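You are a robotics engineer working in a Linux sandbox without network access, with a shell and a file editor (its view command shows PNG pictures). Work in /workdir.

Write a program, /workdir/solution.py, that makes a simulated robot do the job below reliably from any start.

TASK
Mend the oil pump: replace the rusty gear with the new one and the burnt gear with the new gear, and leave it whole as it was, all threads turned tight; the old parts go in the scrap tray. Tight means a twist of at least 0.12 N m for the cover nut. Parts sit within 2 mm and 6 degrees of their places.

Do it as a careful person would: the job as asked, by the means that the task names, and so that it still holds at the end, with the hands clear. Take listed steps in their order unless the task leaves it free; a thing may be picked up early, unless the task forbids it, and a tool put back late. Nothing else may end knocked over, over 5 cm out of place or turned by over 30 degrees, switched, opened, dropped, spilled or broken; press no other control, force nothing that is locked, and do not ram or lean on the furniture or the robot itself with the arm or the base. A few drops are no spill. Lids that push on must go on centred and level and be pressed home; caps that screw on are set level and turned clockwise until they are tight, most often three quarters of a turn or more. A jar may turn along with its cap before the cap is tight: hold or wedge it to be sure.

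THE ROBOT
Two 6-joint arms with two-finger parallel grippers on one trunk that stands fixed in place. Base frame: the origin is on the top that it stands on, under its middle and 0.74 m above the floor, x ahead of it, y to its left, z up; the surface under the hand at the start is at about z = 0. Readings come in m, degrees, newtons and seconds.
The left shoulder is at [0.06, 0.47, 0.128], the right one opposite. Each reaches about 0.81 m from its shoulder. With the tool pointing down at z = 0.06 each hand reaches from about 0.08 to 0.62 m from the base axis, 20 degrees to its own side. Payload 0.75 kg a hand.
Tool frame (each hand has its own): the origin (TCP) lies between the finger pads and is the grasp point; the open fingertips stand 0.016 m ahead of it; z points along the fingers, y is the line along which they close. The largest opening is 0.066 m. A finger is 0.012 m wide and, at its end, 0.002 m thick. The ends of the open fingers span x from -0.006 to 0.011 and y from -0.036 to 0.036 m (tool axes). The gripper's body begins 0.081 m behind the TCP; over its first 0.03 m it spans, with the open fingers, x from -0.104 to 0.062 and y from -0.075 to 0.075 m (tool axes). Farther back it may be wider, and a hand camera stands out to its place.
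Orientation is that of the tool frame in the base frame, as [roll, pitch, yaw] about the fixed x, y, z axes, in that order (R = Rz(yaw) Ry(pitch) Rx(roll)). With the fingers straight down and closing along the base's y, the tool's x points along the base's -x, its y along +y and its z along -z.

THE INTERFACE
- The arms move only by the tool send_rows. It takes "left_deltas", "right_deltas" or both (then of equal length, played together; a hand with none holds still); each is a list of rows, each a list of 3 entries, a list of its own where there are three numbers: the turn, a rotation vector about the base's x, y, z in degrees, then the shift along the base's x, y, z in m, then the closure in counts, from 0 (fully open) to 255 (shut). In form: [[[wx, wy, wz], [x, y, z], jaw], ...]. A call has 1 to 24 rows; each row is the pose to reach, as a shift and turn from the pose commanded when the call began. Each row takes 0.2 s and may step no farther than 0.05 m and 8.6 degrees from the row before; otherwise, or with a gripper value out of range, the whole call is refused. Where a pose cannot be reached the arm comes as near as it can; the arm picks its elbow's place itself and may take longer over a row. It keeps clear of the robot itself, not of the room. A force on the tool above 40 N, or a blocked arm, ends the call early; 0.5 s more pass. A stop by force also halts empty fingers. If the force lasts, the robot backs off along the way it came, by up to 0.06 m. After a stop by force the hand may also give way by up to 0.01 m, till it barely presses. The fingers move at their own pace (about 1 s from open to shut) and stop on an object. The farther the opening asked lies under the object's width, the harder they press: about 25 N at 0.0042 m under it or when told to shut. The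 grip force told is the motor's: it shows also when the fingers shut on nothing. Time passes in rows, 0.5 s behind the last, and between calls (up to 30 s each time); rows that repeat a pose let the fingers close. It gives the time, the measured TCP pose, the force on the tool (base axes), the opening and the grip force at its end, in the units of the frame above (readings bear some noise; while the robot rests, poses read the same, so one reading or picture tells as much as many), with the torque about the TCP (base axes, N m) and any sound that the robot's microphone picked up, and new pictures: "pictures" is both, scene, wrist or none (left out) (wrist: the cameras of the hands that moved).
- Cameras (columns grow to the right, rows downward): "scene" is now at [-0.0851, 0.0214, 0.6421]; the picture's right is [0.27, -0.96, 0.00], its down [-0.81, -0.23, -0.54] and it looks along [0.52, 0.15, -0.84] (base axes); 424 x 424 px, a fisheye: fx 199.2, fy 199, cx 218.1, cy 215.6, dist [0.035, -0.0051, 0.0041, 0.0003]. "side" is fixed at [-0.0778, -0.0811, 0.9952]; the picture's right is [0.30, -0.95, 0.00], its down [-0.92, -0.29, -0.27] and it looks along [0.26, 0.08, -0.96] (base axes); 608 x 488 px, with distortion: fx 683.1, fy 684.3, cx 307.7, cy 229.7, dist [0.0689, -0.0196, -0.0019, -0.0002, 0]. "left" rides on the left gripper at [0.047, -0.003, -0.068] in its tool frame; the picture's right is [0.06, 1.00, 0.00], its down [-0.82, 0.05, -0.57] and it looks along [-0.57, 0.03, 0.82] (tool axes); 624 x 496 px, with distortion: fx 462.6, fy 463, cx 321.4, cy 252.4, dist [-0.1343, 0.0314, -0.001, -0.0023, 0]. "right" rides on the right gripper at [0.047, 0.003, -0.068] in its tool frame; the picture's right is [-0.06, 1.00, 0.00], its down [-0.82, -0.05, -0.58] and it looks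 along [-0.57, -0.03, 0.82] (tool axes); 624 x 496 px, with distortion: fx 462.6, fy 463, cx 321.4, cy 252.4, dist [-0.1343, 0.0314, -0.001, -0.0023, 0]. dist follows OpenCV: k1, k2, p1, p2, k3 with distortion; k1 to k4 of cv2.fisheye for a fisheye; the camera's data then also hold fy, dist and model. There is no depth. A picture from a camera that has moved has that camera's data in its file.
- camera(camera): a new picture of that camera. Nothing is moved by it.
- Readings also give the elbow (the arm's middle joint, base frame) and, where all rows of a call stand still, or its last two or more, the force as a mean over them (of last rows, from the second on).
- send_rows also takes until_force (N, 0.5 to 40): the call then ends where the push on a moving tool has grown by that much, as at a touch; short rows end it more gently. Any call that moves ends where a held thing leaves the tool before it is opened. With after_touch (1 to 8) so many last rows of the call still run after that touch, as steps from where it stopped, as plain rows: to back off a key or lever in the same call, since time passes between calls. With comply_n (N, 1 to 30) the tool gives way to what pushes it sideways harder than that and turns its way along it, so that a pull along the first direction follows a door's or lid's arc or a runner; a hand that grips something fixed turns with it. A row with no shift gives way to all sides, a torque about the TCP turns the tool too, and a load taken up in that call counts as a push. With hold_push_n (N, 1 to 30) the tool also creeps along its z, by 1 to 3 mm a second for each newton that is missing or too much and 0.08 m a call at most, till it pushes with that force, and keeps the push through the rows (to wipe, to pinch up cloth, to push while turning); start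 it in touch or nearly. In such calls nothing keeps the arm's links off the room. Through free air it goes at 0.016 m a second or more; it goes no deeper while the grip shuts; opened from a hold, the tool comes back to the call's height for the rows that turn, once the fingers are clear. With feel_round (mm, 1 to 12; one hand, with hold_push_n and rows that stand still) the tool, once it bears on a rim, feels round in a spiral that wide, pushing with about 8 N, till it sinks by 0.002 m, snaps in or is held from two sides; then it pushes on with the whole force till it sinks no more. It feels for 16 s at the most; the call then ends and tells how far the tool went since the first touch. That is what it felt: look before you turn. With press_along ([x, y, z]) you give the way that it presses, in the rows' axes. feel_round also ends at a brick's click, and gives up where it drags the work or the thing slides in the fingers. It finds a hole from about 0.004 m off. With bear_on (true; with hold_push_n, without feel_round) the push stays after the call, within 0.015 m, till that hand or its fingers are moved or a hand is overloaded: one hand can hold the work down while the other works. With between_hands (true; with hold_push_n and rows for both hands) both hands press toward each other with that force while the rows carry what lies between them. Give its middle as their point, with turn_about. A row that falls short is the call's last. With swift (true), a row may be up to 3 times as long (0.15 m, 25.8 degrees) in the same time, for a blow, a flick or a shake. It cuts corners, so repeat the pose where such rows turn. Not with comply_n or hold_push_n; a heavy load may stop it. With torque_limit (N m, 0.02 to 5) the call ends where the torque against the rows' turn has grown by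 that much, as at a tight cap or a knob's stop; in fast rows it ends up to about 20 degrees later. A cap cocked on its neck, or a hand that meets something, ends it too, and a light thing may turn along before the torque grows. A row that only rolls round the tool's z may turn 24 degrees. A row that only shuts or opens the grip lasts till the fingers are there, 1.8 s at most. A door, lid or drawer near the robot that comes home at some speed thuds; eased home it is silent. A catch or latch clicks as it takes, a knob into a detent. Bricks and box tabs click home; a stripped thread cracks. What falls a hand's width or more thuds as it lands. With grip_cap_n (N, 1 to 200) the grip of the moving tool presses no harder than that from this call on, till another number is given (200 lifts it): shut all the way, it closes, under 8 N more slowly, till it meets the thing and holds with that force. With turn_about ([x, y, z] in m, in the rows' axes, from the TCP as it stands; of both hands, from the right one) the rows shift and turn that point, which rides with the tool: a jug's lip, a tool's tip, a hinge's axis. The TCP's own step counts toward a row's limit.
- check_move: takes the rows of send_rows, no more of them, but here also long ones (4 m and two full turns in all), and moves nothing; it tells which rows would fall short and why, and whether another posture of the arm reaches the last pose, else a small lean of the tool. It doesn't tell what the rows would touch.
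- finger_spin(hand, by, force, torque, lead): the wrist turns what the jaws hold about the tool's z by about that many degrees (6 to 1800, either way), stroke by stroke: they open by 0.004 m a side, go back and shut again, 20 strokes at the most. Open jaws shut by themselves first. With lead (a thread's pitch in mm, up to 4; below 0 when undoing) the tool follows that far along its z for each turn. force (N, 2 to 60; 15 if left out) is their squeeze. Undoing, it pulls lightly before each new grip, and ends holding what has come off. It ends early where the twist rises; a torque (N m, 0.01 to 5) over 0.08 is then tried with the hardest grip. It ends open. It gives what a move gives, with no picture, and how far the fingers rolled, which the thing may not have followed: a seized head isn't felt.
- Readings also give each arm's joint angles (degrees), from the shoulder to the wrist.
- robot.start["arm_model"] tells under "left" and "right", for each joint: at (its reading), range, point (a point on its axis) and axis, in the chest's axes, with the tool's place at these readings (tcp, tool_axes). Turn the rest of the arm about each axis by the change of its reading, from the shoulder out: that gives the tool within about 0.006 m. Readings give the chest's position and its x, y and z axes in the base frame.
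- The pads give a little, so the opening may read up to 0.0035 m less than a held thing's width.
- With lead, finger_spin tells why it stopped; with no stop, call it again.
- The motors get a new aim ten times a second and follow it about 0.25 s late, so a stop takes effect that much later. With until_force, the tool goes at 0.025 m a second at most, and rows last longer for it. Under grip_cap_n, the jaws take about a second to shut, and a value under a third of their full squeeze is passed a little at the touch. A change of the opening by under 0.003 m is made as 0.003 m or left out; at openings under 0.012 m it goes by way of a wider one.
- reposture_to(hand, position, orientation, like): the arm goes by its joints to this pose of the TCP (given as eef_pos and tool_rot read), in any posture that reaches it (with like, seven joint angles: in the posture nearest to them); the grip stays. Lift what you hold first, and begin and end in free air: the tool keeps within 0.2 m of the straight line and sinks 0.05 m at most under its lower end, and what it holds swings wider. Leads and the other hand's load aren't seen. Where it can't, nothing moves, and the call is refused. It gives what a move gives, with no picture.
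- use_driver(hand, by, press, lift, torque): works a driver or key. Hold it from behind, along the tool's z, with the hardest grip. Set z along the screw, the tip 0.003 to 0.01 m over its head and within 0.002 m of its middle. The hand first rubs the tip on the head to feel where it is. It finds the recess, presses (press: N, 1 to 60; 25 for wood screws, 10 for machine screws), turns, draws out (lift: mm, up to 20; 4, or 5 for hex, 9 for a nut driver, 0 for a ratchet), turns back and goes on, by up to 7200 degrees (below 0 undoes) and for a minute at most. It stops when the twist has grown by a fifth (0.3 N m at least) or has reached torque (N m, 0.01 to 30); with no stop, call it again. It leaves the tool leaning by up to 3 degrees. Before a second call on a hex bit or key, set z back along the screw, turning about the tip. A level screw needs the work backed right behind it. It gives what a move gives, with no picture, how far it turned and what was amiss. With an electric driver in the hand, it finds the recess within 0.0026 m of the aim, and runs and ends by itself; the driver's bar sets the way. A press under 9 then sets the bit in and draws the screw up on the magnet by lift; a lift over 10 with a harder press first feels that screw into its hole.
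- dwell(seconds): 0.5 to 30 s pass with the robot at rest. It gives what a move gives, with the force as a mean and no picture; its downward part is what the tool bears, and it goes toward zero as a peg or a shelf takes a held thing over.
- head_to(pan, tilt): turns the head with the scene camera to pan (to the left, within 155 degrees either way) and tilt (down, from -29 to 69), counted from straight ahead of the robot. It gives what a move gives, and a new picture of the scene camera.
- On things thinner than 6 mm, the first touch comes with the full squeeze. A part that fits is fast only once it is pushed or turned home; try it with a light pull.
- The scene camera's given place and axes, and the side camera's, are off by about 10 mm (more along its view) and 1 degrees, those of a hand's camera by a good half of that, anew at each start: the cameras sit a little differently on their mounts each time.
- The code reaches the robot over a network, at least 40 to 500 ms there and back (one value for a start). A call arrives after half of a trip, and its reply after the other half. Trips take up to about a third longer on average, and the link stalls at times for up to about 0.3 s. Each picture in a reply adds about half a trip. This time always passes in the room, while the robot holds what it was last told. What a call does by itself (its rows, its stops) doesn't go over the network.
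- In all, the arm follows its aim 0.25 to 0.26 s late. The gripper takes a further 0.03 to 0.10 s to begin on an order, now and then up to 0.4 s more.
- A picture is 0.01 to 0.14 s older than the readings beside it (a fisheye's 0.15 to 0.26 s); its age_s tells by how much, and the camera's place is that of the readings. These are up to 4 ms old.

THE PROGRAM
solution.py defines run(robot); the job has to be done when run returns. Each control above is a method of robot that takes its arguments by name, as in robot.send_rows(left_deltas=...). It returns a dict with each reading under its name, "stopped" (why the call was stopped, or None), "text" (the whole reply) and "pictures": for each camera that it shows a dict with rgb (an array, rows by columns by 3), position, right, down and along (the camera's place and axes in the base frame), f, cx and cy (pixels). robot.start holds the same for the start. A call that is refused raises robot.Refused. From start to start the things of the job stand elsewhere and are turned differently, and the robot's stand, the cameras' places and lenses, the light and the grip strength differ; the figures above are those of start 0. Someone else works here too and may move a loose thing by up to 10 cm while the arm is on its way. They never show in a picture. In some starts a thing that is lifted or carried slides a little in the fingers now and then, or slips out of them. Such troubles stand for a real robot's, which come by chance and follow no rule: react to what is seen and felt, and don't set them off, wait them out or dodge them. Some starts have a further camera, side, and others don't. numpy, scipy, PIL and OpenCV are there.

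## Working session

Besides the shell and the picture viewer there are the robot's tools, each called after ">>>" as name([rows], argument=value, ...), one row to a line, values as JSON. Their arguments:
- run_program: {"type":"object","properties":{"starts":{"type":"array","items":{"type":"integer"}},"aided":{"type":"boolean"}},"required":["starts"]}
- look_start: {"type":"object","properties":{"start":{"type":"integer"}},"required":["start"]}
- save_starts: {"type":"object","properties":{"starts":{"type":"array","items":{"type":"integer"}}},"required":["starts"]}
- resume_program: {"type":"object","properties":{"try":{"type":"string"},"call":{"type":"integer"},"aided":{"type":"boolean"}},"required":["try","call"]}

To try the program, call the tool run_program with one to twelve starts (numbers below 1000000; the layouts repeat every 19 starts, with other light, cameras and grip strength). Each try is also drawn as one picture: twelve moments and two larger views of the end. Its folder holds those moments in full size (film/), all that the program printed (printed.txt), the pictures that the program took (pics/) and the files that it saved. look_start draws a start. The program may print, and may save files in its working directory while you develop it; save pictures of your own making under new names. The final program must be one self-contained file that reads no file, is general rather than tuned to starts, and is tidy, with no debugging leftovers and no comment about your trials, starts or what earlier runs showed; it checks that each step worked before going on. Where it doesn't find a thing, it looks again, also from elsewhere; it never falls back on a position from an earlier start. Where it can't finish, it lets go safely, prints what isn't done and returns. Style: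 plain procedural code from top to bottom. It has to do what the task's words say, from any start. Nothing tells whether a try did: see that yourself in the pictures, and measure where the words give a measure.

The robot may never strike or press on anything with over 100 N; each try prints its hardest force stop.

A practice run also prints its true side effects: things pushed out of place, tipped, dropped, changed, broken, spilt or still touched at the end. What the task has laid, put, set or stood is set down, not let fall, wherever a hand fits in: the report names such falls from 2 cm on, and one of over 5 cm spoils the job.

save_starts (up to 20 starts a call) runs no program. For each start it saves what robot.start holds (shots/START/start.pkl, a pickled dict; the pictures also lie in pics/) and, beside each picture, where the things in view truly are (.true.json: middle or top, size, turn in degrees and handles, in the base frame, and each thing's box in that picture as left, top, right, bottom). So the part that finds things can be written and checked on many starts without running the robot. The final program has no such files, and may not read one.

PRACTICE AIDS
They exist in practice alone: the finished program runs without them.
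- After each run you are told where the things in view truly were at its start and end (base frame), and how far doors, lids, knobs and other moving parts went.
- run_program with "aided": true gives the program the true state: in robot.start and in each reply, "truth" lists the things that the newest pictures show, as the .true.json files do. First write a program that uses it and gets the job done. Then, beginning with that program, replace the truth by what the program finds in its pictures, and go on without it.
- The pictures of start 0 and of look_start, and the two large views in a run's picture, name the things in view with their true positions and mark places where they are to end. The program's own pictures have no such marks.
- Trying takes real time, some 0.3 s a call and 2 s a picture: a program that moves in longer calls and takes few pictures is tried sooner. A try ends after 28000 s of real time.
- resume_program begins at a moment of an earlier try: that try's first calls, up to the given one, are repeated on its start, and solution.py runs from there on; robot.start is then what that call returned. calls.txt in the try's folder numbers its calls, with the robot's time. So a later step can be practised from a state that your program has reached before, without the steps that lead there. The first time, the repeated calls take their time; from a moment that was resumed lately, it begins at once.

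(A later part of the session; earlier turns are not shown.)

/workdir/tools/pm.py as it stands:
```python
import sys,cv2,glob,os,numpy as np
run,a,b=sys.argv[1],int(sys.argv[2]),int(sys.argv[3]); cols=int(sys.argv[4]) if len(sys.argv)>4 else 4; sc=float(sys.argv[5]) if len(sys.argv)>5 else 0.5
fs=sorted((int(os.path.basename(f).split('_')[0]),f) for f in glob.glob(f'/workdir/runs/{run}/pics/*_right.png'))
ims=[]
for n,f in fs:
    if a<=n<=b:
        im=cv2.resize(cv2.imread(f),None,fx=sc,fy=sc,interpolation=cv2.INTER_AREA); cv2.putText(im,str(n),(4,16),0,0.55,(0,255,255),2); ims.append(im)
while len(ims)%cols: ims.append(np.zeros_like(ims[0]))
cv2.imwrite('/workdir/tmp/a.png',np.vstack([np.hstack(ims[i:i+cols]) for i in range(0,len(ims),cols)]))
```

View /workdir/tmp/b.png

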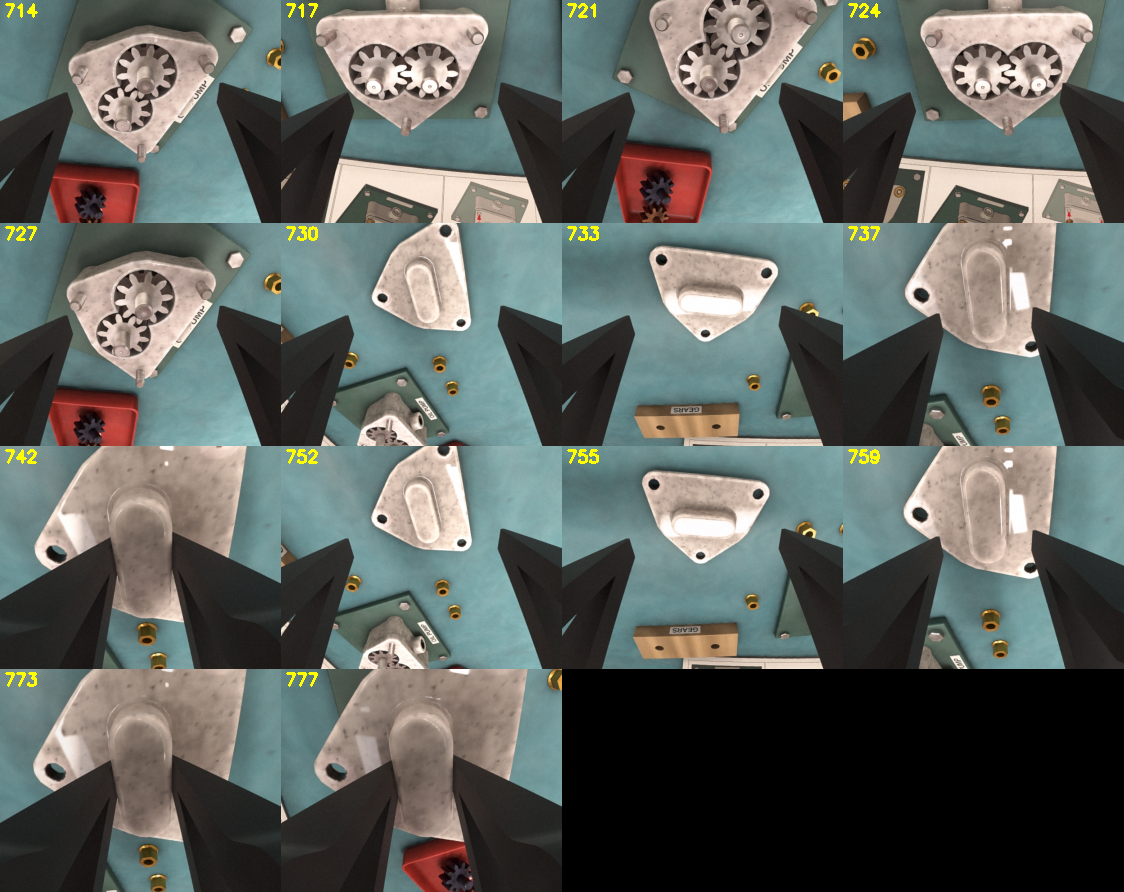

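View /workdir/tmp/c.png

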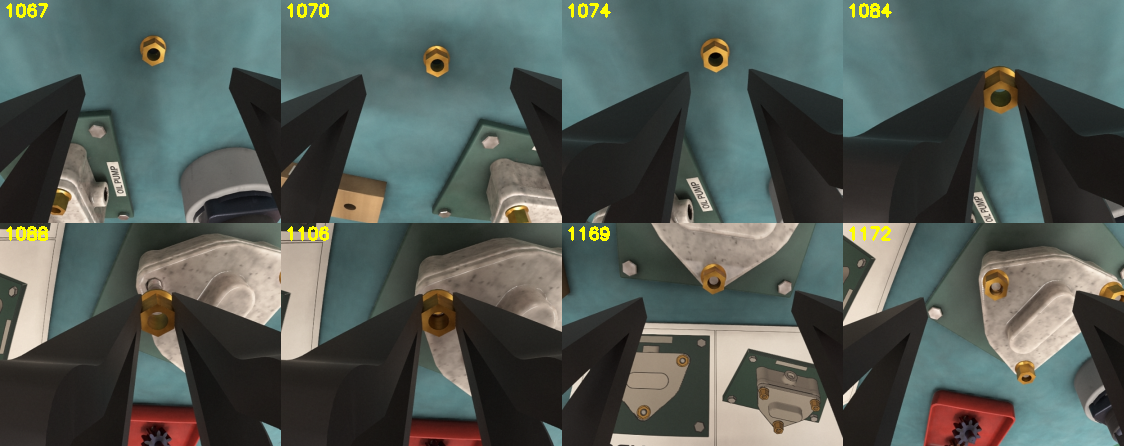

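View /workdir/tmp/a.png

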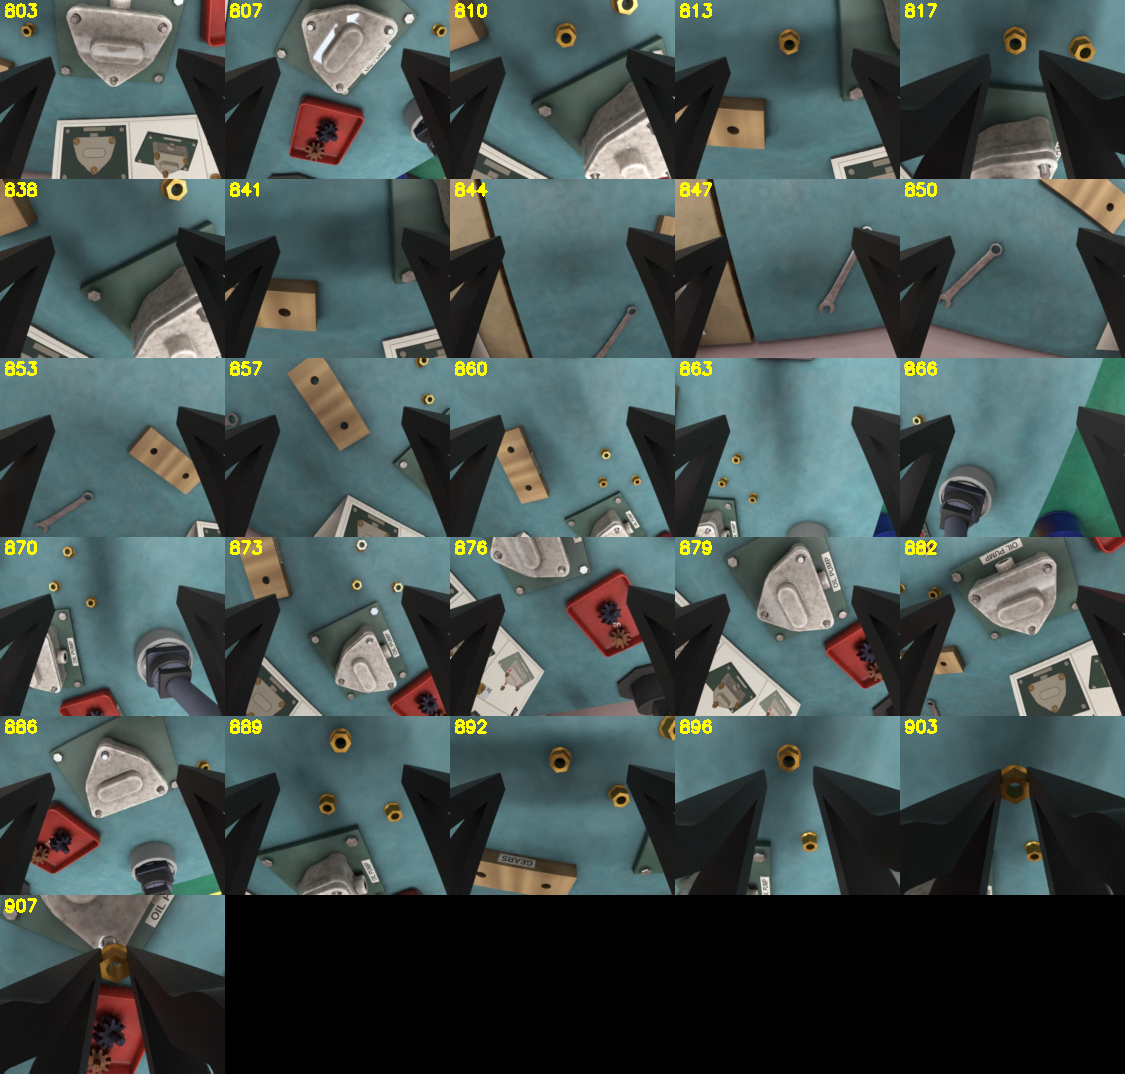

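```bash
cd /workdir && python tools/pm.py 057_start604 685 823 5 0.36; ls runs | sed -n '/^045/p;/^046/p'; cat runs/045*/solution.py | tail -20; cat runs/045*/printed.txt | head; sed -n '1095,1117p' runs/057_start608/calls.txt | tr '\n' ';'
```

```text
045_start304
046_start305
def run(robot):
    r = robot.start
    print("at resume", r["right_moment"], r["right_finger_gap"], r["right_tool_rot"])
    for k in range(3):
        r = robot.send_rows(right_deltas=[[[0, 0, -2.5], [0, 0, 0], 255]] * 2)
        print(k, r["right_moment"], r["right_finger_gap"], r["right_tool_rot"])
at resume [-0.19, 0.11, 0.27] 0.013 [-179.2, 0.6, -108.2]
0 [0.17, 0.03, 0.29] 0.0132 [-179.1, 0.6, -110.4]
1 [-0.24, 0.1, 0.28] 0.0132 [-179.1, 0.6, -112.6]
2 [0.23, -0.01, 0.29] 0.0132 [-179.0, 0.6, -115.2]
1095 1445.1 s send_rows;1096 1446.7 s send_rows;1097 1449.3 s send_rows;1098 1450.1 s send_rows;1099 1450.9 s send_rows;1100 1451.7 s send_rows;1101 1452.5 s send_rows;1102 1453.3 s send_rows;1103 1455.7 s send_rows;1104 1458.3 s send_rows;1105 1460.8 s send_rows;1106 1463.4 s send_rows;1107 1465.8 s send_rows;1108 1468.4 s send_rows;1109 1471.0 s send_rows;1110 1473.6 s send_rows;1111 1476.2 s send_rows;1112 1479.0 s send_rows;1113 1479.8 s send_rows;1114 1480.6 s send_rows;1115 1481.5 s send_rows;1116 1483.9 s send_rows;1117 1486.5 s send_rows;
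```

View /workdir/tmp/a.png

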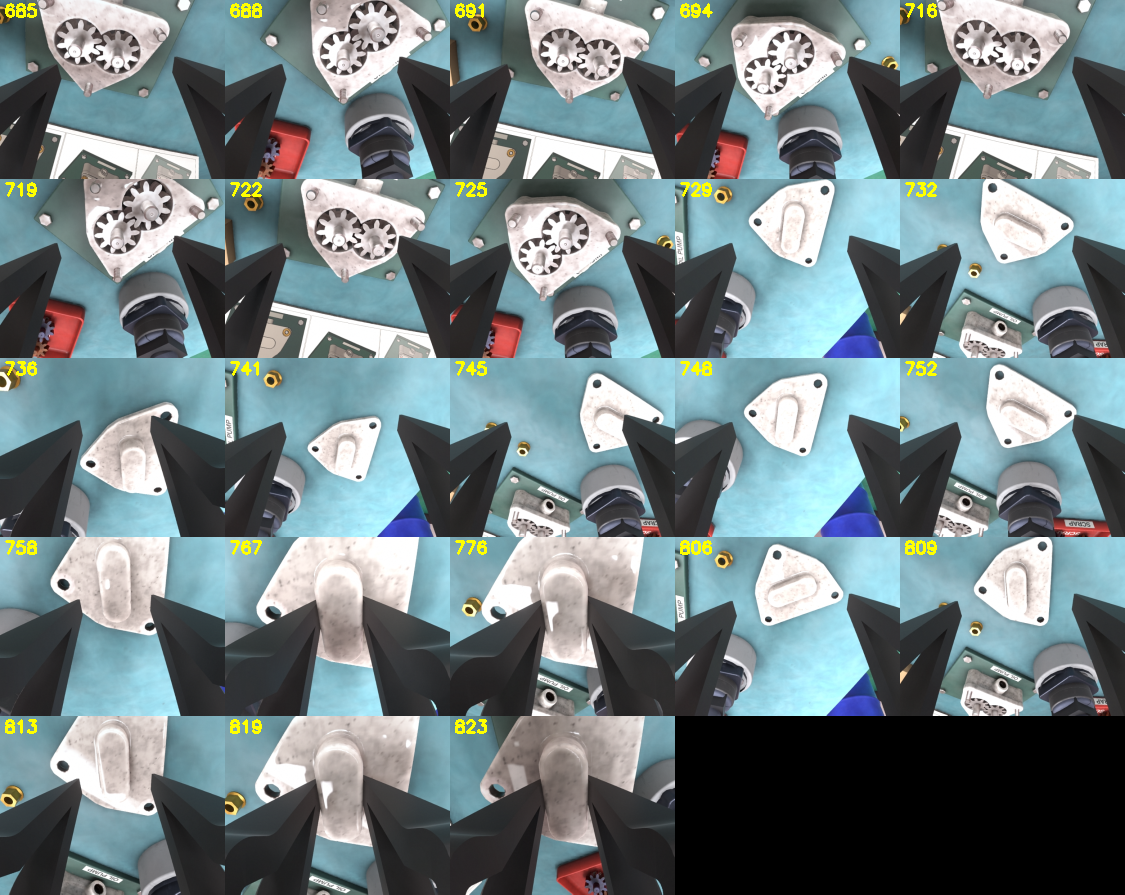

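```bash
cd /workdir && python - <<'EOF'
L=[l.split() for l in open('/workdir/runs/057_start608/calls.txt')]
t=[float(l[1]) for l in L]
print(' '.join('%s:%.1f%s'%(L[i][0],t[i]-t[i-1],'' if L[i][3]=='send_rows' else L[i][3][:3]) for i in range(1000,1135)))
EOF
```

```text
1001:2.6 1002:0.8 1003:0.8 1004:0.8 1005:2.4 1006:2.8 1007:2.5 1008:2.6 1009:2.5 1010:2.6 1011:2.5 1012:2.6 1013:2.6 1014:3.0 1015:0.8 1016:0.8 1017:0.8 1018:0.8 1019:0.8 1020:0.8 1021:2.4 1022:0.8 1023:0.8 1024:0.8 1025:0.8 1026:0.8 1027:0.8 1028:2.6 1029:0.8 1030:1.8 1031:0.9 1032:0.8 1033:0.8 1034:0.8 1035:0.8 1036:0.8 1037:0.8 1038:0.8 1039:0.8 1040:0.8 1041:0.8 1042:0.8 1043:0.8 1044:0.8 1045:0.8 1046:0.8 1047:1.6 1048:1.0 1049:0.1che 1050:2.2 1051:2.0 1052:0.8 1053:0.2che 1054:2.8 1055:0.8 1056:2.4 1057:0.2che 1058:1.8 1059:0.8 1060:0.9 1061:0.8 1062:0.7 1063:0.8 1064:0.8 1065:0.8 1066:0.9 1067:0.8 1068:0.7 1069:0.8 1070:0.9 1071:0.8 1072:0.8 1073:0.7 1074:1.7 1075:0.8 1076:0.8 1077:0.4che 1078:0.8 1079:3.5 1080:0.8 1081:0.9 1082:0.8 1083:0.8 1084:0.8 1085:1.2 1086:1.2 1087:1.2 1088:1.2 1089:1.2 1090:0.8 1091:1.0 1092:1.0 1093:0.8 1094:1.9 1095:1.0 1096:1.6 1097:2.6 1098:0.8 1099:0.8 1100:0.8 1101:0.8 1102:0.8 1103:2.4 1104:2.6 1105:2.5 1106:2.6 1107:2.4 1108:2.6 1109:2.6 1110:2.6 1111:2.6 1112:2.8 1113:0.8 1114:0.8 1115:0.9 1116:2.4 1117:2.6 1118:2.7 1119:2.6 1120:2.6 1121:2.6 1122:2.4 1123:2.7 1124:2.4 1125:2.7 1126:2.5 1127:2.6 1128:2.4 1129:2.7 1130:2.4 1131:2.7 1132:0.8 1133:0.8 1134:2.4 1135:2.6
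```

```bash
cd /workdir && cp runs/045_start304/solution.py exp/torque_check.txt && cp exp/torque_check.txt solution.py
```

```text
(no output)
```

>>> resume_program(try="057_start608", call=1046)

```text
start 608: the program ran to its end; ended at 1396 s after 3 calls; force stops 0; side effects: op nut0 is still touched; picture: runs/058_start608/film.png
truly, at the start (base frame, m): new gear middle [0.151, -0.031, 0.026], turned 170.0 degrees; new gear middle [0.433, -0.228, 0.02], turned 92.0 degrees; pump cover middle [0.286, -0.02, 0.061], turned -90.0 degrees; cover nut middle [0.25, 0.027, 0.063], turned -90.0 degrees; cover nut middle [0.25, -0.067, 0.063], turned -90.0 degrees; cover nut middle [0.322, -0.02, 0.063], turned -90.0 degrees; scrap tray top [0.248, 0.192, 0.004], turned -53.0 degrees; gear rack middle [0.344, -0.24, 0.01], turned -90.0 degrees; leaflet middle [0.513, 0.06, 0.133], turned -95.0 degrees; scrap tray middle [0.248, 0.192, 0.014], turned -53.0 degrees; spanner middle [0.55, -0.42, 0.004], turned -30.0 degrees
truly, at the end (base frame, m): new gear middle [0.28, -0.038, 0.042], turned 143.0 degrees; new gear middle [0.28, -0.002, 0.042], turned 125.0 degrees; pump cover middle [0.286, -0.019, 0.061], turned -90.0 degrees; cover nut middle [0.25, 0.027, 0.063], turned -48.0 degrees; cover nut middle [0.169, -0.09, 0.007], turned 9.0 degrees; cover nut middle [0.221, -0.146, 0.007], turned -11.0 degrees; rusty gear middle [0.224, 0.225, 0.027], turned -153.0 degrees; burnt gear middle [0.268, 0.175, 0.027], turned -78.0 degrees; scrap tray top [0.248, 0.192, 0.004], turned -53.0 degrees; scrap tray middle [0.248, 0.192, 0.014], turned -53.0 degrees; leaflet middle [0.513, 0.06, 0.133], turned -95.0 degrees; gear rack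 middle [0.344, -0.24, 0.01], turned -90.0 degrees
at resume [0.13, 0.02, 0.26] 0.0132 [-179.3, 0.4, -142.2]
0 [0.12, 0.02, 0.23] 0.0134 [-179.3, 0.4, -144.9]
1 [0.24, 0.01, 0.2] 0.0137 [-179.2, 0.4, -147.3]
2 [0.17, 0.05, 0.18] 0.0137 [-179.2, 0.3, -150.1]
```

```bash
cd /workdir && cp final_1300.py solution.py
```

```text
(no output)
```

```bash
cd /workdir && cmp solution.py final_1300.py; grep -n -i -E "trace|audit|debug|start [0-9]|todo|state\(" solution.py | head
```

```text
216:def restate(arm, frame):
853:        restate(arm, chain(arm, arm["aim"])[0])
1123:    restate(arm, hand_pose((0.24, y + 0.03 * side, np.clip(z + 0.01, 0.245, 0.28)), 0))
```

>>> run_program(starts=[611,612,613,614,615,616,617,618,619,620,621,622])

```text
start 611: the program ran to its end; ended at 1450 s after 1052 calls; force stops 0; side effects: none; picture: runs/059_start611/film.png
truly, at the start (base frame, m): new gear middle [0.177, -0.242, 0.026], turned -94.0 degrees; new gear middle [0.212, -0.419, 0.026], turned 168.0 degrees; pump cover middle [0.186, -0.07, 0.061], turned -90.0 degrees; cover nut middle [0.15, -0.023, 0.063], turned -90.0 degrees; cover nut middle [0.15, -0.117, 0.063], turned -90.0 degrees; cover nut middle [0.222, -0.07, 0.063], turned -90.0 degrees; scrap tray top [0.213, 0.152, 0.004], turned -84.0 degrees; leaflet middle [0.447, 0.055, 0.133], turned -97.0 degrees; gear rack middle [0.245, -0.29, 0.01], turned -90.0 degrees; scrap tray middle [0.213, 0.152, 0.014], turned -84.0 degrees; spanner middle [0.45, -0.47, 0.004], turned -30.0 degrees
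truly, at the end (base frame, m): new gear middle [0.18, -0.088, 0.042], turned -108.0 degrees; new gear middle [0.18, -0.052, 0.042], turned -90.0 degrees; pump cover middle [0.186, -0.069, 0.061], turned -90.0 degrees; cover nut middle [0.15, -0.023, 0.063], turned 88.0 degrees; cover nut middle [0.15, -0.117, 0.063], turned -92.0 degrees; cover nut middle [0.222, -0.07, 0.063], turned -93.0 degrees; rusty gear middle [0.218, 0.198, 0.027], turned -133.0 degrees; burnt gear middle [0.215, 0.127, 0.027], turned -37.0 degrees; scrap tray top [0.213, 0.153, 0.004], turned -84.0 degrees; gear rack middle [0.245, -0.29, 0.01], turned -90.0 degrees; spanner middle [0.45, -0.47, 0.004], turned -30.0 degrees; scrap tray middle [0.213, 0.153, 0.014], turned -84.0 degrees
The pump is mended.

start 612: the program ran to its end; ended at 1380 s after 1030 calls; force stops 0; side effects: none; picture: runs/059_start612/film.png
truly, at the start (base frame, m): new gear middle [0.206, -0.407, 0.026], turned -166.0 degrees; new gear middle [0.102, -0.188, 0.026], turned 59.0 degrees; pump cover middle [0.236, -0.07, 0.061], turned -90.0 degrees; cover nut middle [0.2, -0.023, 0.063], turned -90.0 degrees; cover nut middle [0.2, -0.117, 0.063], turned -90.0 degrees; cover nut middle [0.272, -0.07, 0.063], turned -90.0 degrees; scrap tray top [0.276, 0.171, 0.004], turned -80.0 degrees; leaflet middle [0.483, -0.029, 0.133], turned -96.0 degrees; spanner middle [0.5, -0.47, 0.004], turned -30.0 degrees; scrap tray middle [0.276, 0.171, 0.014], turned -80.0 degrees; gear rack middle [0.295, -0.29, 0.01], turned -90.0 degrees
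truly, at the end (base frame, m): new gear middle [0.23, -0.052, 0.042], turned 90.0 degrees; pump cover middle [0.236, -0.07, 0.061], turned -90.0 degrees; cover nut middle [0.2, -0.023, 0.063], turned -31.0 degrees; cover nut middle [0.2, -0.117, 0.063], turned 28.0 degrees; cover nut middle [0.272, -0.07, 0.063], turned -37.0 degrees; rusty gear middle [0.268, 0.211, 0.027], turned -155.0 degrees; burnt gear middle [0.288, 0.146, 0.027], turned -34.0 degrees; scrap tray top [0.276, 0.171, 0.004], turned -80.0 degrees; gear rack middle [0.295, -0.29, 0.01], turned -90.0 degrees; spanner middle [0.5, -0.47, 0.004], turned -30.0 degrees; scrap tray middle [0.276, 0.171, 0.014], turned -80.0 degrees
The pump is mended.

start 613: the program ran to its end; ended at 1490 s after 1046 calls; force stops 0; side effects: none; picture: runs/059_start613/film.png
truly, at the start (base frame, m): new gear middle [0.149, -0.127, 0.026], turned 156.0 degrees; new gear middle [0.472, -0.271, 0.026], turned 108.0 degrees; pump cover middle [0.236, -0.07, 0.061], turned -90.0 degrees; cover nut middle [0.2, -0.023, 0.063], turned -90.0 degrees; cover nut middle [0.2, -0.117, 0.063], turned -90.0 degrees; cover nut middle [0.272, -0.07, 0.063], turned -90.0 degrees; scrap tray top [0.176, 0.165, 0.004], turned -115.0 degrees; gear rack middle [0.295, -0.29, 0.01], turned -90.0 degrees; leaflet middle [0.472, -0.002, 0.133], turned -84.0 degrees; scrap tray middle [0.176, 0.165, 0.014], turned -115.0 degrees; spanner middle [0.5, -0.47, 0.004], turned -30.0 degrees
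truly, at the end (base frame, m): new gear middle [0.23, -0.088, 0.042], turned 180.0 degrees; new gear middle [0.23, -0.052, 0.042], turned -90.0 degrees; pump cover middle [0.236, -0.069, 0.061], turned -90.0 degrees; cover nut middle [0.2, -0.023, 0.063], turned 29.0 degrees; cover nut middle [0.2, -0.117, 0.063], turned 25.0 degrees; cover nut middle [0.272, -0.07, 0.063], turned 27.0 degrees; rusty gear middle [0.191, 0.207, 0.027], turned -171.0 degrees; burnt gear middle [0.157, 0.146, 0.027], turned -62.0 degrees; scrap tray top [0.176, 0.165, 0.004], turned -115.0 degrees; gear rack middle [0.295, -0.29, 0.01], turned -90.0 degrees; spanner middle [0.5, -0.47, 0.004], turned -30.0 degrees; scrap tray middle [0.176, 0.165, 0.014], turned -115.0 degrees
The pump is mended.

start 614: the program ran to its end; ended at 1348 s after 968 calls; force stops 0; side effects: none; picture: runs/059_start614/film.png
truly, at the start (base frame, m): new gear middle [0.079, -0.203, 0.026], turned -137.0 degrees; new gear middle [0.267, -0.335, 0.026], turned -165.0 degrees; pump cover middle [0.136, -0.07, 0.061], turned -90.0 degrees; cover nut middle [0.1, -0.023, 0.063], turned -90.0 degrees; cover nut middle [0.1, -0.117, 0.063], turned -90.0 degrees; cover nut middle [0.172, -0.07, 0.063], turned -90.0 degrees; scrap tray top [0.106, 0.203, 0.004], turned -100.0 degrees; spanner middle [0.4, -0.47, 0.004], turned -30.0 degrees; gear rack middle [0.195, -0.29, 0.01], turned -90.0 degrees; leaflet middle [0.366, -0.044, 0.133], turned -88.0 degrees
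truly, at the end (base frame, m): new gear middle [0.13, -0.088, 0.042], turned -179.0 degrees; new gear middle [0.13, -0.052, 0.042], turned -56.0 degrees; pump cover middle [0.136, -0.071, 0.061], turned -90.0 degrees; cover nut middle [0.1, -0.023, 0.063], turned -92.0 degrees; cover nut middle [0.1, -0.117, 0.063], turned 88.0 degrees; cover nut middle [0.172, -0.07, 0.063], turned 85.0 degrees; rusty gear middle [0.113, 0.243, 0.027], turned -143.0 degrees; burnt gear middle [0.093, 0.171, 0.027], turned -26.0 degrees; scrap tray top [0.106, 0.203, 0.004], turned -100.0 degrees; spanner middle [0.4, -0.47, 0.004], turned -30.0 degrees; gear rack middle [0.195, -0.29, 0.01], turned -90.0 degrees; scrap tray middle [0.106, 0.203, 0.014], turned -100.0 degrees
The pump is mended.

start 615: the program ran to its end; ended at 1570 s after 1200 calls; force stops 0; side effects: none; picture: runs/059_start615/film.png
truly, at the start (base frame, m): new gear middle [0.169, -0.224, 0.026], turned -173.0 degrees; new gear middle [0.529, -0.205, 0.026], turned 162.0 degrees; pump cover middle [0.286, -0.02, 0.061], turned -90.0 degrees; cover nut middle [0.25, 0.027, 0.063], turned -90.0 degrees; cover nut middle [0.25, -0.067, 0.063], turned -90.0 degrees; cover nut middle [0.322, -0.02, 0.063], turned -90.0 degrees; scrap tray top [0.259, 0.198, 0.004], turned -55.0 degrees; gear rack middle [0.345, -0.24, 0.01], turned -90.0 degrees; scrap tray middle [0.259, 0.198, 0.014], turned -55.0 degrees; leaflet middle [0.538, 0.065, 0.133], turned -79.0 degrees; spanner middle [0.55, -0.42, 0.004], turned -30.0 degrees
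truly, at the end (base frame, m): new gear middle [0.28, -0.038, 0.042], turned 179.0 degrees; new gear middle [0.28, -0.002, 0.042], turned -17.0 degrees; pump cover middle [0.285, -0.02, 0.061], turned -90.0 degrees; cover nut middle [0.25, 0.027, 0.063], turned -43.0 degrees; cover nut middle [0.25, -0.067, 0.063], turned 28.0 degrees; cover nut middle [0.322, -0.02, 0.063], turned 85.0 degrees; rusty gear middle [0.24, 0.245, 0.027], turned -159.0 degrees; burnt gear middle [0.28, 0.179, 0.027], turned -74.0 degrees; scrap tray top [0.259, 0.198, 0.004], turned -55.0 degrees; gear rack middle [0.345, -0.24, 0.01], turned -90.0 degrees; scrap tray middle [0.259, 0.198, 0.014], turned -55.0 degrees; spanner middle [0.55, -0.42, 0.004], turned -30.0 degrees
The pump is mended.

start 616: the program ran to its end; ended at 1888 s after 1063 calls; force stops 0; side effects: none; picture: runs/059_start616/film.png
truly, at the start (base frame, m): new gear middle [0.078, -0.342, 0.026], turned -149.0 degrees; new gear middle [0.16, -0.298, 0.026], turned 150.0 degrees; pump cover middle [0.186, -0.07, 0.061], turned -90.0 degrees; cover nut middle [0.15, -0.023, 0.063], turned -90.0 degrees; cover nut middle [0.15, -0.117, 0.063], turned -90.0 degrees; cover nut middle [0.222, -0.07, 0.063], turned -90.0 degrees; scrap tray top [0.198, 0.153, 0.004], turned -104.0 degrees; spanner middle [0.45, -0.47, 0.004], turned -30.0 degrees; gear rack middle [0.245, -0.29, 0.01], turned -90.0 degrees; leaflet middle [0.431, -0.17, 0.133], turned -97.0 degrees; scrap tray middle [0.198, 0.153, 0.014], turned -104.0 degrees
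truly, at the end (base frame, m): new gear middle [0.18, -0.088, 0.042], turned -144.0 degrees; new gear middle [0.18, -0.052, 0.042], turned -161.0 degrees; pump cover middle [0.185, -0.07, 0.061], turned -90.0 degrees; cover nut middle [0.15, -0.023, 0.063], turned 29.0 degrees; cover nut middle [0.15, -0.117, 0.063], turned 25.0 degrees; cover nut middle [0.222, -0.07, 0.063], turned -155.0 degrees; rusty gear middle [0.211, 0.199, 0.027], turned -134.0 degrees; burnt gear middle [0.189, 0.128, 0.027], turned -32.0 degrees; scrap tray top [0.198, 0.153, 0.004], turned -104.0 degrees; gear rack middle [0.245, -0.29, 0.01], turned -90.0 degrees; spanner middle [0.45, -0.47, 0.004], turned -30.0 degrees; leaflet middle [0.431, -0.17, 0.133], turned -97.0 degrees; scrap tray middle [0.198, 0.153, 0.014], turned -104.0 degrees
Trouble: stopped in row 4 (right hand): the held thing left the tool; the commanded pose is now the measured one.
The pump is mended.

start 617: the program ran to its end; ended at 1519 s after 1105 calls; force stops 0; side effects: none; picture: runs/059_start617/film.png
truly, at the start (base frame, m): new gear middle [0.121, -0.111, 0.026], turned -49.0 degrees; new gear middle [0.296, -0.277, 0.026], turned 179.0 degrees; pump cover middle [0.336, -0.07, 0.061], turned -90.0 degrees; cover nut middle [0.3, -0.023, 0.063], turned -90.0 degrees; cover nut middle [0.3, -0.117, 0.063], turned -90.0 degrees; cover nut middle [0.372, -0.07, 0.063], turned -90.0 degrees; scrap tray top [0.32, 0.171, 0.004], turned -54.0 degrees; scrap tray middle [0.32, 0.171, 0.014], turned -54.0 degrees; gear rack middle [0.395, -0.29, 0.01], turned -90.0 degrees; leaflet middle [0.619, -0.042, 0.133], turned -89.0 degrees
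truly, at the end (base frame, m): new gear middle [0.33, -0.088, 0.042], turned -73.0 degrees; new gear middle [0.33, -0.051, 0.042], turned 87.0 degrees; pump cover middle [0.336, -0.069, 0.061], turned -90.0 degrees; cover nut middle [0.3, -0.023, 0.063], turned 28.0 degrees; cover nut middle [0.3, -0.117, 0.063], turned -93.0 degrees; cover nut middle [0.372, -0.07, 0.063], turned -32.0 degrees; rusty gear middle [0.295, 0.202, 0.027], turned -159.0 degrees; burnt gear middle [0.342, 0.152, 0.027], turned -38.0 degrees; scrap tray top [0.32, 0.171, 0.004], turned -54.0 degrees; gear rack middle [0.395, -0.29, 0.01], turned -90.0 degrees; scrap tray middle [0.32, 0.171, 0.014], turned -54.0 degrees; spanner middle [0.6, -0.47, 0.004], turned -30.0 degrees
The pump is mended.

start 618: the program ran to its end; ended at 1520 s after 1121 calls; force stops 0; side effects: none; picture: runs/059_start618/film.png
truly, at the start (base frame, m): new gear middle [0.063, -0.12, 0.026], turned 162.0 degrees; new gear middle [0.467, -0.298, 0.026], turned 169.0 degrees; pump cover middle [0.236, -0.07, 0.061], turned -90.0 degrees; cover nut middle [0.2, -0.023, 0.063], turned -90.0 degrees; cover nut middle [0.2, -0.117, 0.063], turned -90.0 degrees; cover nut middle [0.272, -0.07, 0.063], turned -90.0 degrees; scrap tray top [0.278, 0.182, 0.004], turned -104.0 degrees; leaflet middle [0.508, -0.017, 0.133], turned -94.0 degrees; scrap tray middle [0.278, 0.182, 0.014], turned -104.0 degrees; gear rack middle [0.295, -0.29, 0.01], turned -90.0 degrees; spanner middle [0.5, -0.47, 0.004], turned -30.0 degrees
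truly, at the end (base frame, m): new gear middle [0.23, -0.088, 0.042], turned 145.0 degrees; new gear middle [0.23, -0.052, 0.042], turned -20.0 degrees; pump cover middle [0.236, -0.07, 0.061], turned -90.0 degrees; cover nut middle [0.2, -0.023, 0.063], turned -92.0 degrees; cover nut middle [0.2, -0.117, 0.063], turned -156.0 degrees; cover nut middle [0.272, -0.07, 0.063], turned -93.0 degrees; rusty gear middle [0.286, 0.225, 0.027], turned -124.0 degrees; burnt gear middle [0.268, 0.149, 0.027], turned -38.0 degrees; scrap tray top [0.278, 0.182, 0.004], turned -104.0 degrees; gear rack middle [0.295, -0.29, 0.01], turned -90.0 degrees; spanner middle [0.5, -0.47, 0.004], turned -30.0 degrees; scrap tray middle [0.278, 0.182, 0.014], turned -104.0 degrees
The pump is mended.

start 619: the program ran to its end; ended at 1585 s after 1170 calls; force stops 0; side effects: none; picture: runs/059_start619/film.png
truly, at the start (base frame, m): new gear middle [0.362, -0.227, 0.026], turned -136.0 degrees; new gear middle [0.171, -0.221, 0.026], turned 122.0 degrees; pump cover middle [0.186, -0.02, 0.061], turned -90.0 degrees; cover nut middle [0.15, 0.027, 0.063], turned -90.0 degrees; cover nut middle [0.15, -0.067, 0.063], turned -90.0 degrees; cover nut middle [0.222, -0.02, 0.063], turned -90.0 degrees; scrap tray top [0.093, 0.22, 0.004], turned -68.0 degrees; leaflet middle [0.383, 0.07, 0.133], turned -84.0 degrees; gear rack middle [0.245, -0.24, 0.01], turned -90.0 degrees; scrap tray middle [0.093, 0.22, 0.014], turned -68.0 degrees; spanner middle [0.45, -0.42, 0.004], turned -30.0 degrees
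truly, at the end (base frame, m): new gear middle [0.18, -0.002, 0.042], turned 57.0 degrees; new gear middle [0.18, -0.038, 0.042], turned 144.0 degrees; pump cover middle [0.187, -0.019, 0.061], turned -90.0 degrees; cover nut middle [0.15, 0.027, 0.063], turned -32.0 degrees; cover nut middle [0.15, -0.067, 0.063], turned 28.0 degrees; cover nut middle [0.222, -0.02, 0.063], turned 27.0 degrees; rusty gear middle [0.071, 0.273, 0.027], turned -128.0 degrees; burnt gear middle [0.111, 0.199, 0.027], turned -41.0 degrees; scrap tray top [0.093, 0.22, 0.004], turned -68.0 degrees; spanner middle [0.45, -0.42, 0.004], turned -30.0 degrees; gear rack middle [0.245, -0.24, 0.01], turned -90.0 degrees; scrap tray middle [0.093, 0.22, 0.014], turned -68.0 degrees; leaflet middle [0.383, 0.07, 0.133], turned -84.0 degrees
The pump is mended.

start 620: the program ran to its end; ended at 2277 s after 1397 calls; force stops 0; side effects: none; picture: runs/059_start620/film.png
truly, at the start (base frame, m): new gear middle [0.226, -0.318, 0.023], turned 83.0 degrees; new gear middle [0.104, -0.035, 0.026], turned -123.0 degrees; pump cover middle [0.236, -0.02, 0.061], turned -90.0 degrees; cover nut middle [0.2, 0.027, 0.063], turned -90.0 degrees; cover nut middle [0.2, -0.067, 0.063], turned -90.0 degrees; cover nut middle [0.272, -0.02, 0.063], turned -90.0 degrees; scrap tray top [0.142, 0.17, 0.004], turned -73.0 degrees; leaflet middle [0.472, 0.101, 0.133], turned -82.0 degrees; gear rack middle [0.295, -0.262, 0.01], turned -106.0 degrees; spanner middle [0.5, -0.42, 0.004], turned -30.0 degrees; scrap tray middle [0.142, 0.17, 0.014], turned -73.0 degrees
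truly, at the end (base frame, m): new gear middle [0.23, -0.038, 0.042], turned 108.0 degrees; new gear middle [0.23, -0.002, 0.042], turned -91.0 degrees; pump cover middle [0.236, -0.02, 0.061], turned -90.0 degrees; cover nut middle [0.2, 0.027, 0.063], turned 28.0 degrees; cover nut middle [0.2, -0.067, 0.063], turned 27.0 degrees; cover nut middle [0.272, -0.02, 0.063], turned 85.0 degrees; rusty gear middle [0.133, 0.212, 0.027], turned -126.0 degrees; burnt gear middle [0.148, 0.147, 0.027], turned -66.0 degrees; scrap tray top [0.142, 0.17, 0.004], turned -73.0 degrees; gear rack middle [0.295, -0.262, 0.01], turned -106.0 degrees; spanner middle [0.5, -0.42, 0.004], turned -30.0 degrees; scrap tray middle [0.142, 0.17, 0.014], turned -73.0 degrees
Trouble: stopped in row 3 (right hand): the held thing left the tool; the commanded pose is now the measured one.
The pump is mended.

start 621: the program ran to its end; ended at 1500 s after 1129 calls; force stops 0; side effects: none; picture: runs/059_start621/film.png
truly, at the start (base frame, m): new gear middle [0.162, -0.172, 0.026], turned -114.0 degrees; new gear middle [0.11, -0.321, 0.026], turned 19.0 degrees; pump cover middle [0.186, -0.07, 0.061], turned -90.0 degrees; cover nut middle [0.15, -0.023, 0.063], turned -90.0 degrees; cover nut middle [0.15, -0.117, 0.063], turned -90.0 degrees; cover nut middle [0.222, -0.07, 0.063], turned -90.0 degrees; scrap tray top [0.06, 0.172, 0.004], turned -69.0 degrees; leaflet middle [0.448, -0.141, 0.133], turned -98.0 degrees; gear rack middle [0.245, -0.29, 0.01], turned -90.0 degrees; scrap tray middle [0.06, 0.172, 0.014], turned -69.0 degrees; spanner middle [0.45, -0.47, 0.004], turned -30.0 degrees
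truly, at the end (base frame, m): new gear middle [0.18, -0.088, 0.042], turned -144.0 degrees; new gear middle [0.18, -0.052, 0.042], turned 92.0 degrees; pump cover middle [0.186, -0.069, 0.061], turned -90.0 degrees; cover nut middle [0.15, -0.023, 0.063], turned -153.0 degrees; cover nut middle [0.15, -0.117, 0.063], turned -34.0 degrees; cover nut middle [0.222, -0.07, 0.063], turned 27.0 degrees; rusty gear middle [0.055, 0.198, 0.027], turned -123.0 degrees; burnt gear middle [0.085, 0.132, 0.027], turned -22.0 degrees; scrap tray top [0.06, 0.172, 0.004], turned -69.0 degrees; gear rack middle [0.245, -0.29, 0.01], turned -90.0 degrees; spanner middle [0.45, -0.47, 0.004], turned -30.0 degrees; leaflet middle [0.448, -0.141, 0.133], turned -98.0 degrees; scrap tray middle [0.06, 0.172, 0.014], turned -69.0 degrees
The pump is mended.

start 622: the program ran to its end; ended at 1626 s after 1034 calls; force stops 0; side effects: none; picture: runs/059_start622/film.png
truly, at the start (base frame, m): new gear middle [0.108, -0.198, 0.02], turned -102.0 degrees; new gear middle [0.338, -0.268, 0.026], turned -116.0 degrees; pump cover middle [0.236, -0.07, 0.061], turned -90.0 degrees; cover nut middle [0.2, -0.023, 0.063], turned -90.0 degrees; cover nut middle [0.2, -0.117, 0.063], turned -90.0 degrees; cover nut middle [0.272, -0.07, 0.063], turned -90.0 degrees; scrap tray top [0.274, 0.179, 0.004], turned -63.0 degrees; leaflet middle [0.5, -0.056, 0.133], turned -92.0 degrees; scrap tray middle [0.274, 0.179, 0.014], turned -63.0 degrees; gear rack middle [0.168, -0.282, 0.01], turned -99.0 degrees; spanner middle [0.5, -0.47, 0.004], turned -30.0 degrees
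truly, at the end (base frame, m): new gear middle [0.23, -0.088, 0.042], turned -33.0 degrees; new gear middle [0.23, -0.051, 0.042], turned 159.0 degrees; pump cover middle [0.236, -0.069, 0.061], turned -90.0 degrees; cover nut middle [0.2, -0.023, 0.063], turned 25.0 degrees; cover nut middle [0.2, -0.117, 0.063], turned 24.0 degrees; cover nut middle [0.272, -0.07, 0.063], turned 27.0 degrees; rusty gear middle [0.257, 0.215, 0.027], turned -155.0 degrees; burnt gear middle [0.295, 0.158, 0.027], turned -78.0 degrees; scrap tray top [0.274, 0.179, 0.004], turned -63.0 degrees; gear rack middle [0.168, -0.282, 0.01], turned -99.0 degrees; spanner middle [0.5, -0.47, 0.004], turned -30.0 degrees; scrap tray middle [0.274, 0.179, 0.014], turned -63.0 degrees
Trouble: stopped in row 9 (right hand): the held thing left the tool; the commanded pose is now the measured one.
The pump is mended.
```

```bash
cd /workdir; ls runs/059_start612/pics/*_right.png | xargs -n1 basename | cut -d_ -f1 | sort -n | tail -36 | tr '\n' ' '; python tools/pm.py 059_start612 665 760 6 0.3; python - <<'EOF'
L=[l.split() for l in open('/workdir/runs/059_start615/calls.txt')]
t=[float(l[1]) for l in L]
print(); print(' '.join('%s:%.1f%s'%(L[i][0],t[i]-t[i-1],'' if L[i][3]=='send_rows' else L[i][3][:3]) for i in range(940,1030)))
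EOF
```

```text
651 655 659 672 677 699 702 705 708 711 714 717 720 725 740 744 778 781 784 787 791 800 805 820 875 878 882 898 902 917 985 988 992 1005 1009 1030 
941:0.8 942:0.8 943:0.7 944:0.8 945:0.8 946:0.8 947:1.5 948:1.0 949:0.2che 950:2.4 951:1.0 952:2.0 953:0.8 954:0.1che 955:3.0 956:0.7 957:2.3 958:0.1che 959:3.6 960:0.8 961:0.8 962:0.8 963:0.8 964:0.8 965:0.8 966:1.5 967:0.8 968:0.8 969:0.4che 970:0.8 971:2.0 972:0.8 973:0.8 974:0.8 975:0.8 976:0.8 977:0.7 978:0.8 979:1.0 980:1.0 981:0.8 982:1.9 983:1.0 984:1.6 985:2.5 986:2.4 987:2.6 988:2.6 989:2.6 990:2.6 991:2.6 992:0.8 993:0.8 994:0.7 995:2.4 996:2.6 997:2.4 998:2.8 999:2.4 1000:2.6 1001:2.3 1002:2.6 1003:2.6 1004:3.1 1005:2.3 1006:2.6 1007:2.4 1008:2.6 1009:2.5 1010:2.6 1011:2.5 1012:2.6 1013:2.4 1014:2.8 1015:2.3 1016:2.6 1017:2.6 1018:2.6 1019:2.4 1020:2.7 1021:2.2 1022:0.7 1023:0.8 1024:0.8 1025:0.8 1026:0.8 1027:0.7 1028:2.6 1029:1.4 1030:1.6
```

View /workdir/tmp/a.png

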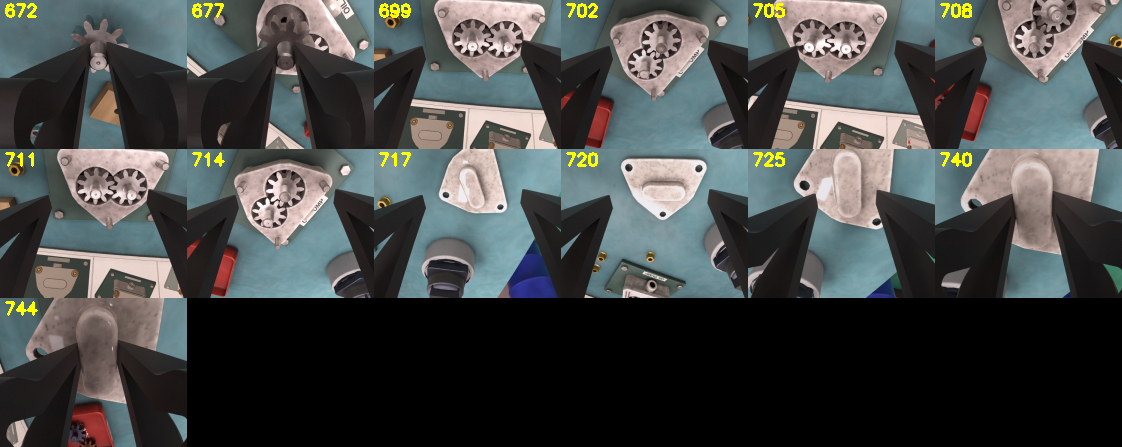

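```bash
cd /workdir && cp exp/torque_check.txt solution.py
```

```text
(no output)
```

>>> resume_program(try="059_start615", call=946)

```text
start 615: the program ran to its end; ended at 1203 s after 3 calls; force stops 0; side effects: op nut0 is still touched; picture: runs/060_start615/film.png
truly, at the start (base frame, m): new gear middle [0.169, -0.224, 0.026], turned -173.0 degrees; new gear middle [0.529, -0.205, 0.026], turned 162.0 degrees; pump cover middle [0.286, -0.02, 0.061], turned -90.0 degrees; cover nut middle [0.25, 0.027, 0.063], turned -90.0 degrees; cover nut middle [0.25, -0.067, 0.063], turned -90.0 degrees; cover nut middle [0.322, -0.02, 0.063], turned -90.0 degrees; scrap tray top [0.259, 0.198, 0.004], turned -55.0 degrees; gear rack middle [0.345, -0.24, 0.01], turned -90.0 degrees; scrap tray middle [0.259, 0.198, 0.014], turned -55.0 degrees; leaflet middle [0.538, 0.065, 0.133], turned -79.0 degrees; spanner middle [0.55, -0.42, 0.004], turned -30.0 degrees
truly, at the end (base frame, m): new gear middle [0.28, -0.038, 0.042], turned 179.0 degrees; new gear middle [0.28, -0.002, 0.042], turned -17.0 degrees; pump cover middle [0.285, -0.02, 0.061], turned -90.0 degrees; cover nut middle [0.25, 0.027, 0.063], turned -47.0 degrees; cover nut middle [0.265, -0.146, 0.007], turned -10.0 degrees; cover nut middle [0.166, -0.096, 0.007], turned -31.0 degrees; rusty gear middle [0.24, 0.245, 0.027], turned -159.0 degrees; burnt gear middle [0.28, 0.179, 0.027], turned -74.0 degrees; scrap tray top [0.259, 0.198, 0.004], turned -55.0 degrees; scrap tray middle [0.259, 0.198, 0.014], turned -55.0 degrees; leaflet middle [0.538, 0.065, 0.133], turned -79.0 degrees; gear rack middle [0.345, -0.24, 0.01], turned -90.0 degrees
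at resume [-0.01, 0.01, 0.19] 0.013 [-178.9, -2.8, -131.7]
0 [0.17, -0.03, 0.28] 0.0132 [-178.8, -2.8, -134.3]
1 [0.02, -0.16, 0.32] 0.0132 [-178.8, -2.8, -136.4]
2 [0.15, -0.07, 0.37] 0.0132 [-178.7, -2.8, -138.8]
```

```bash
cd /workdir && cp final_1300.py solution.py
```

```text
(no output)
```

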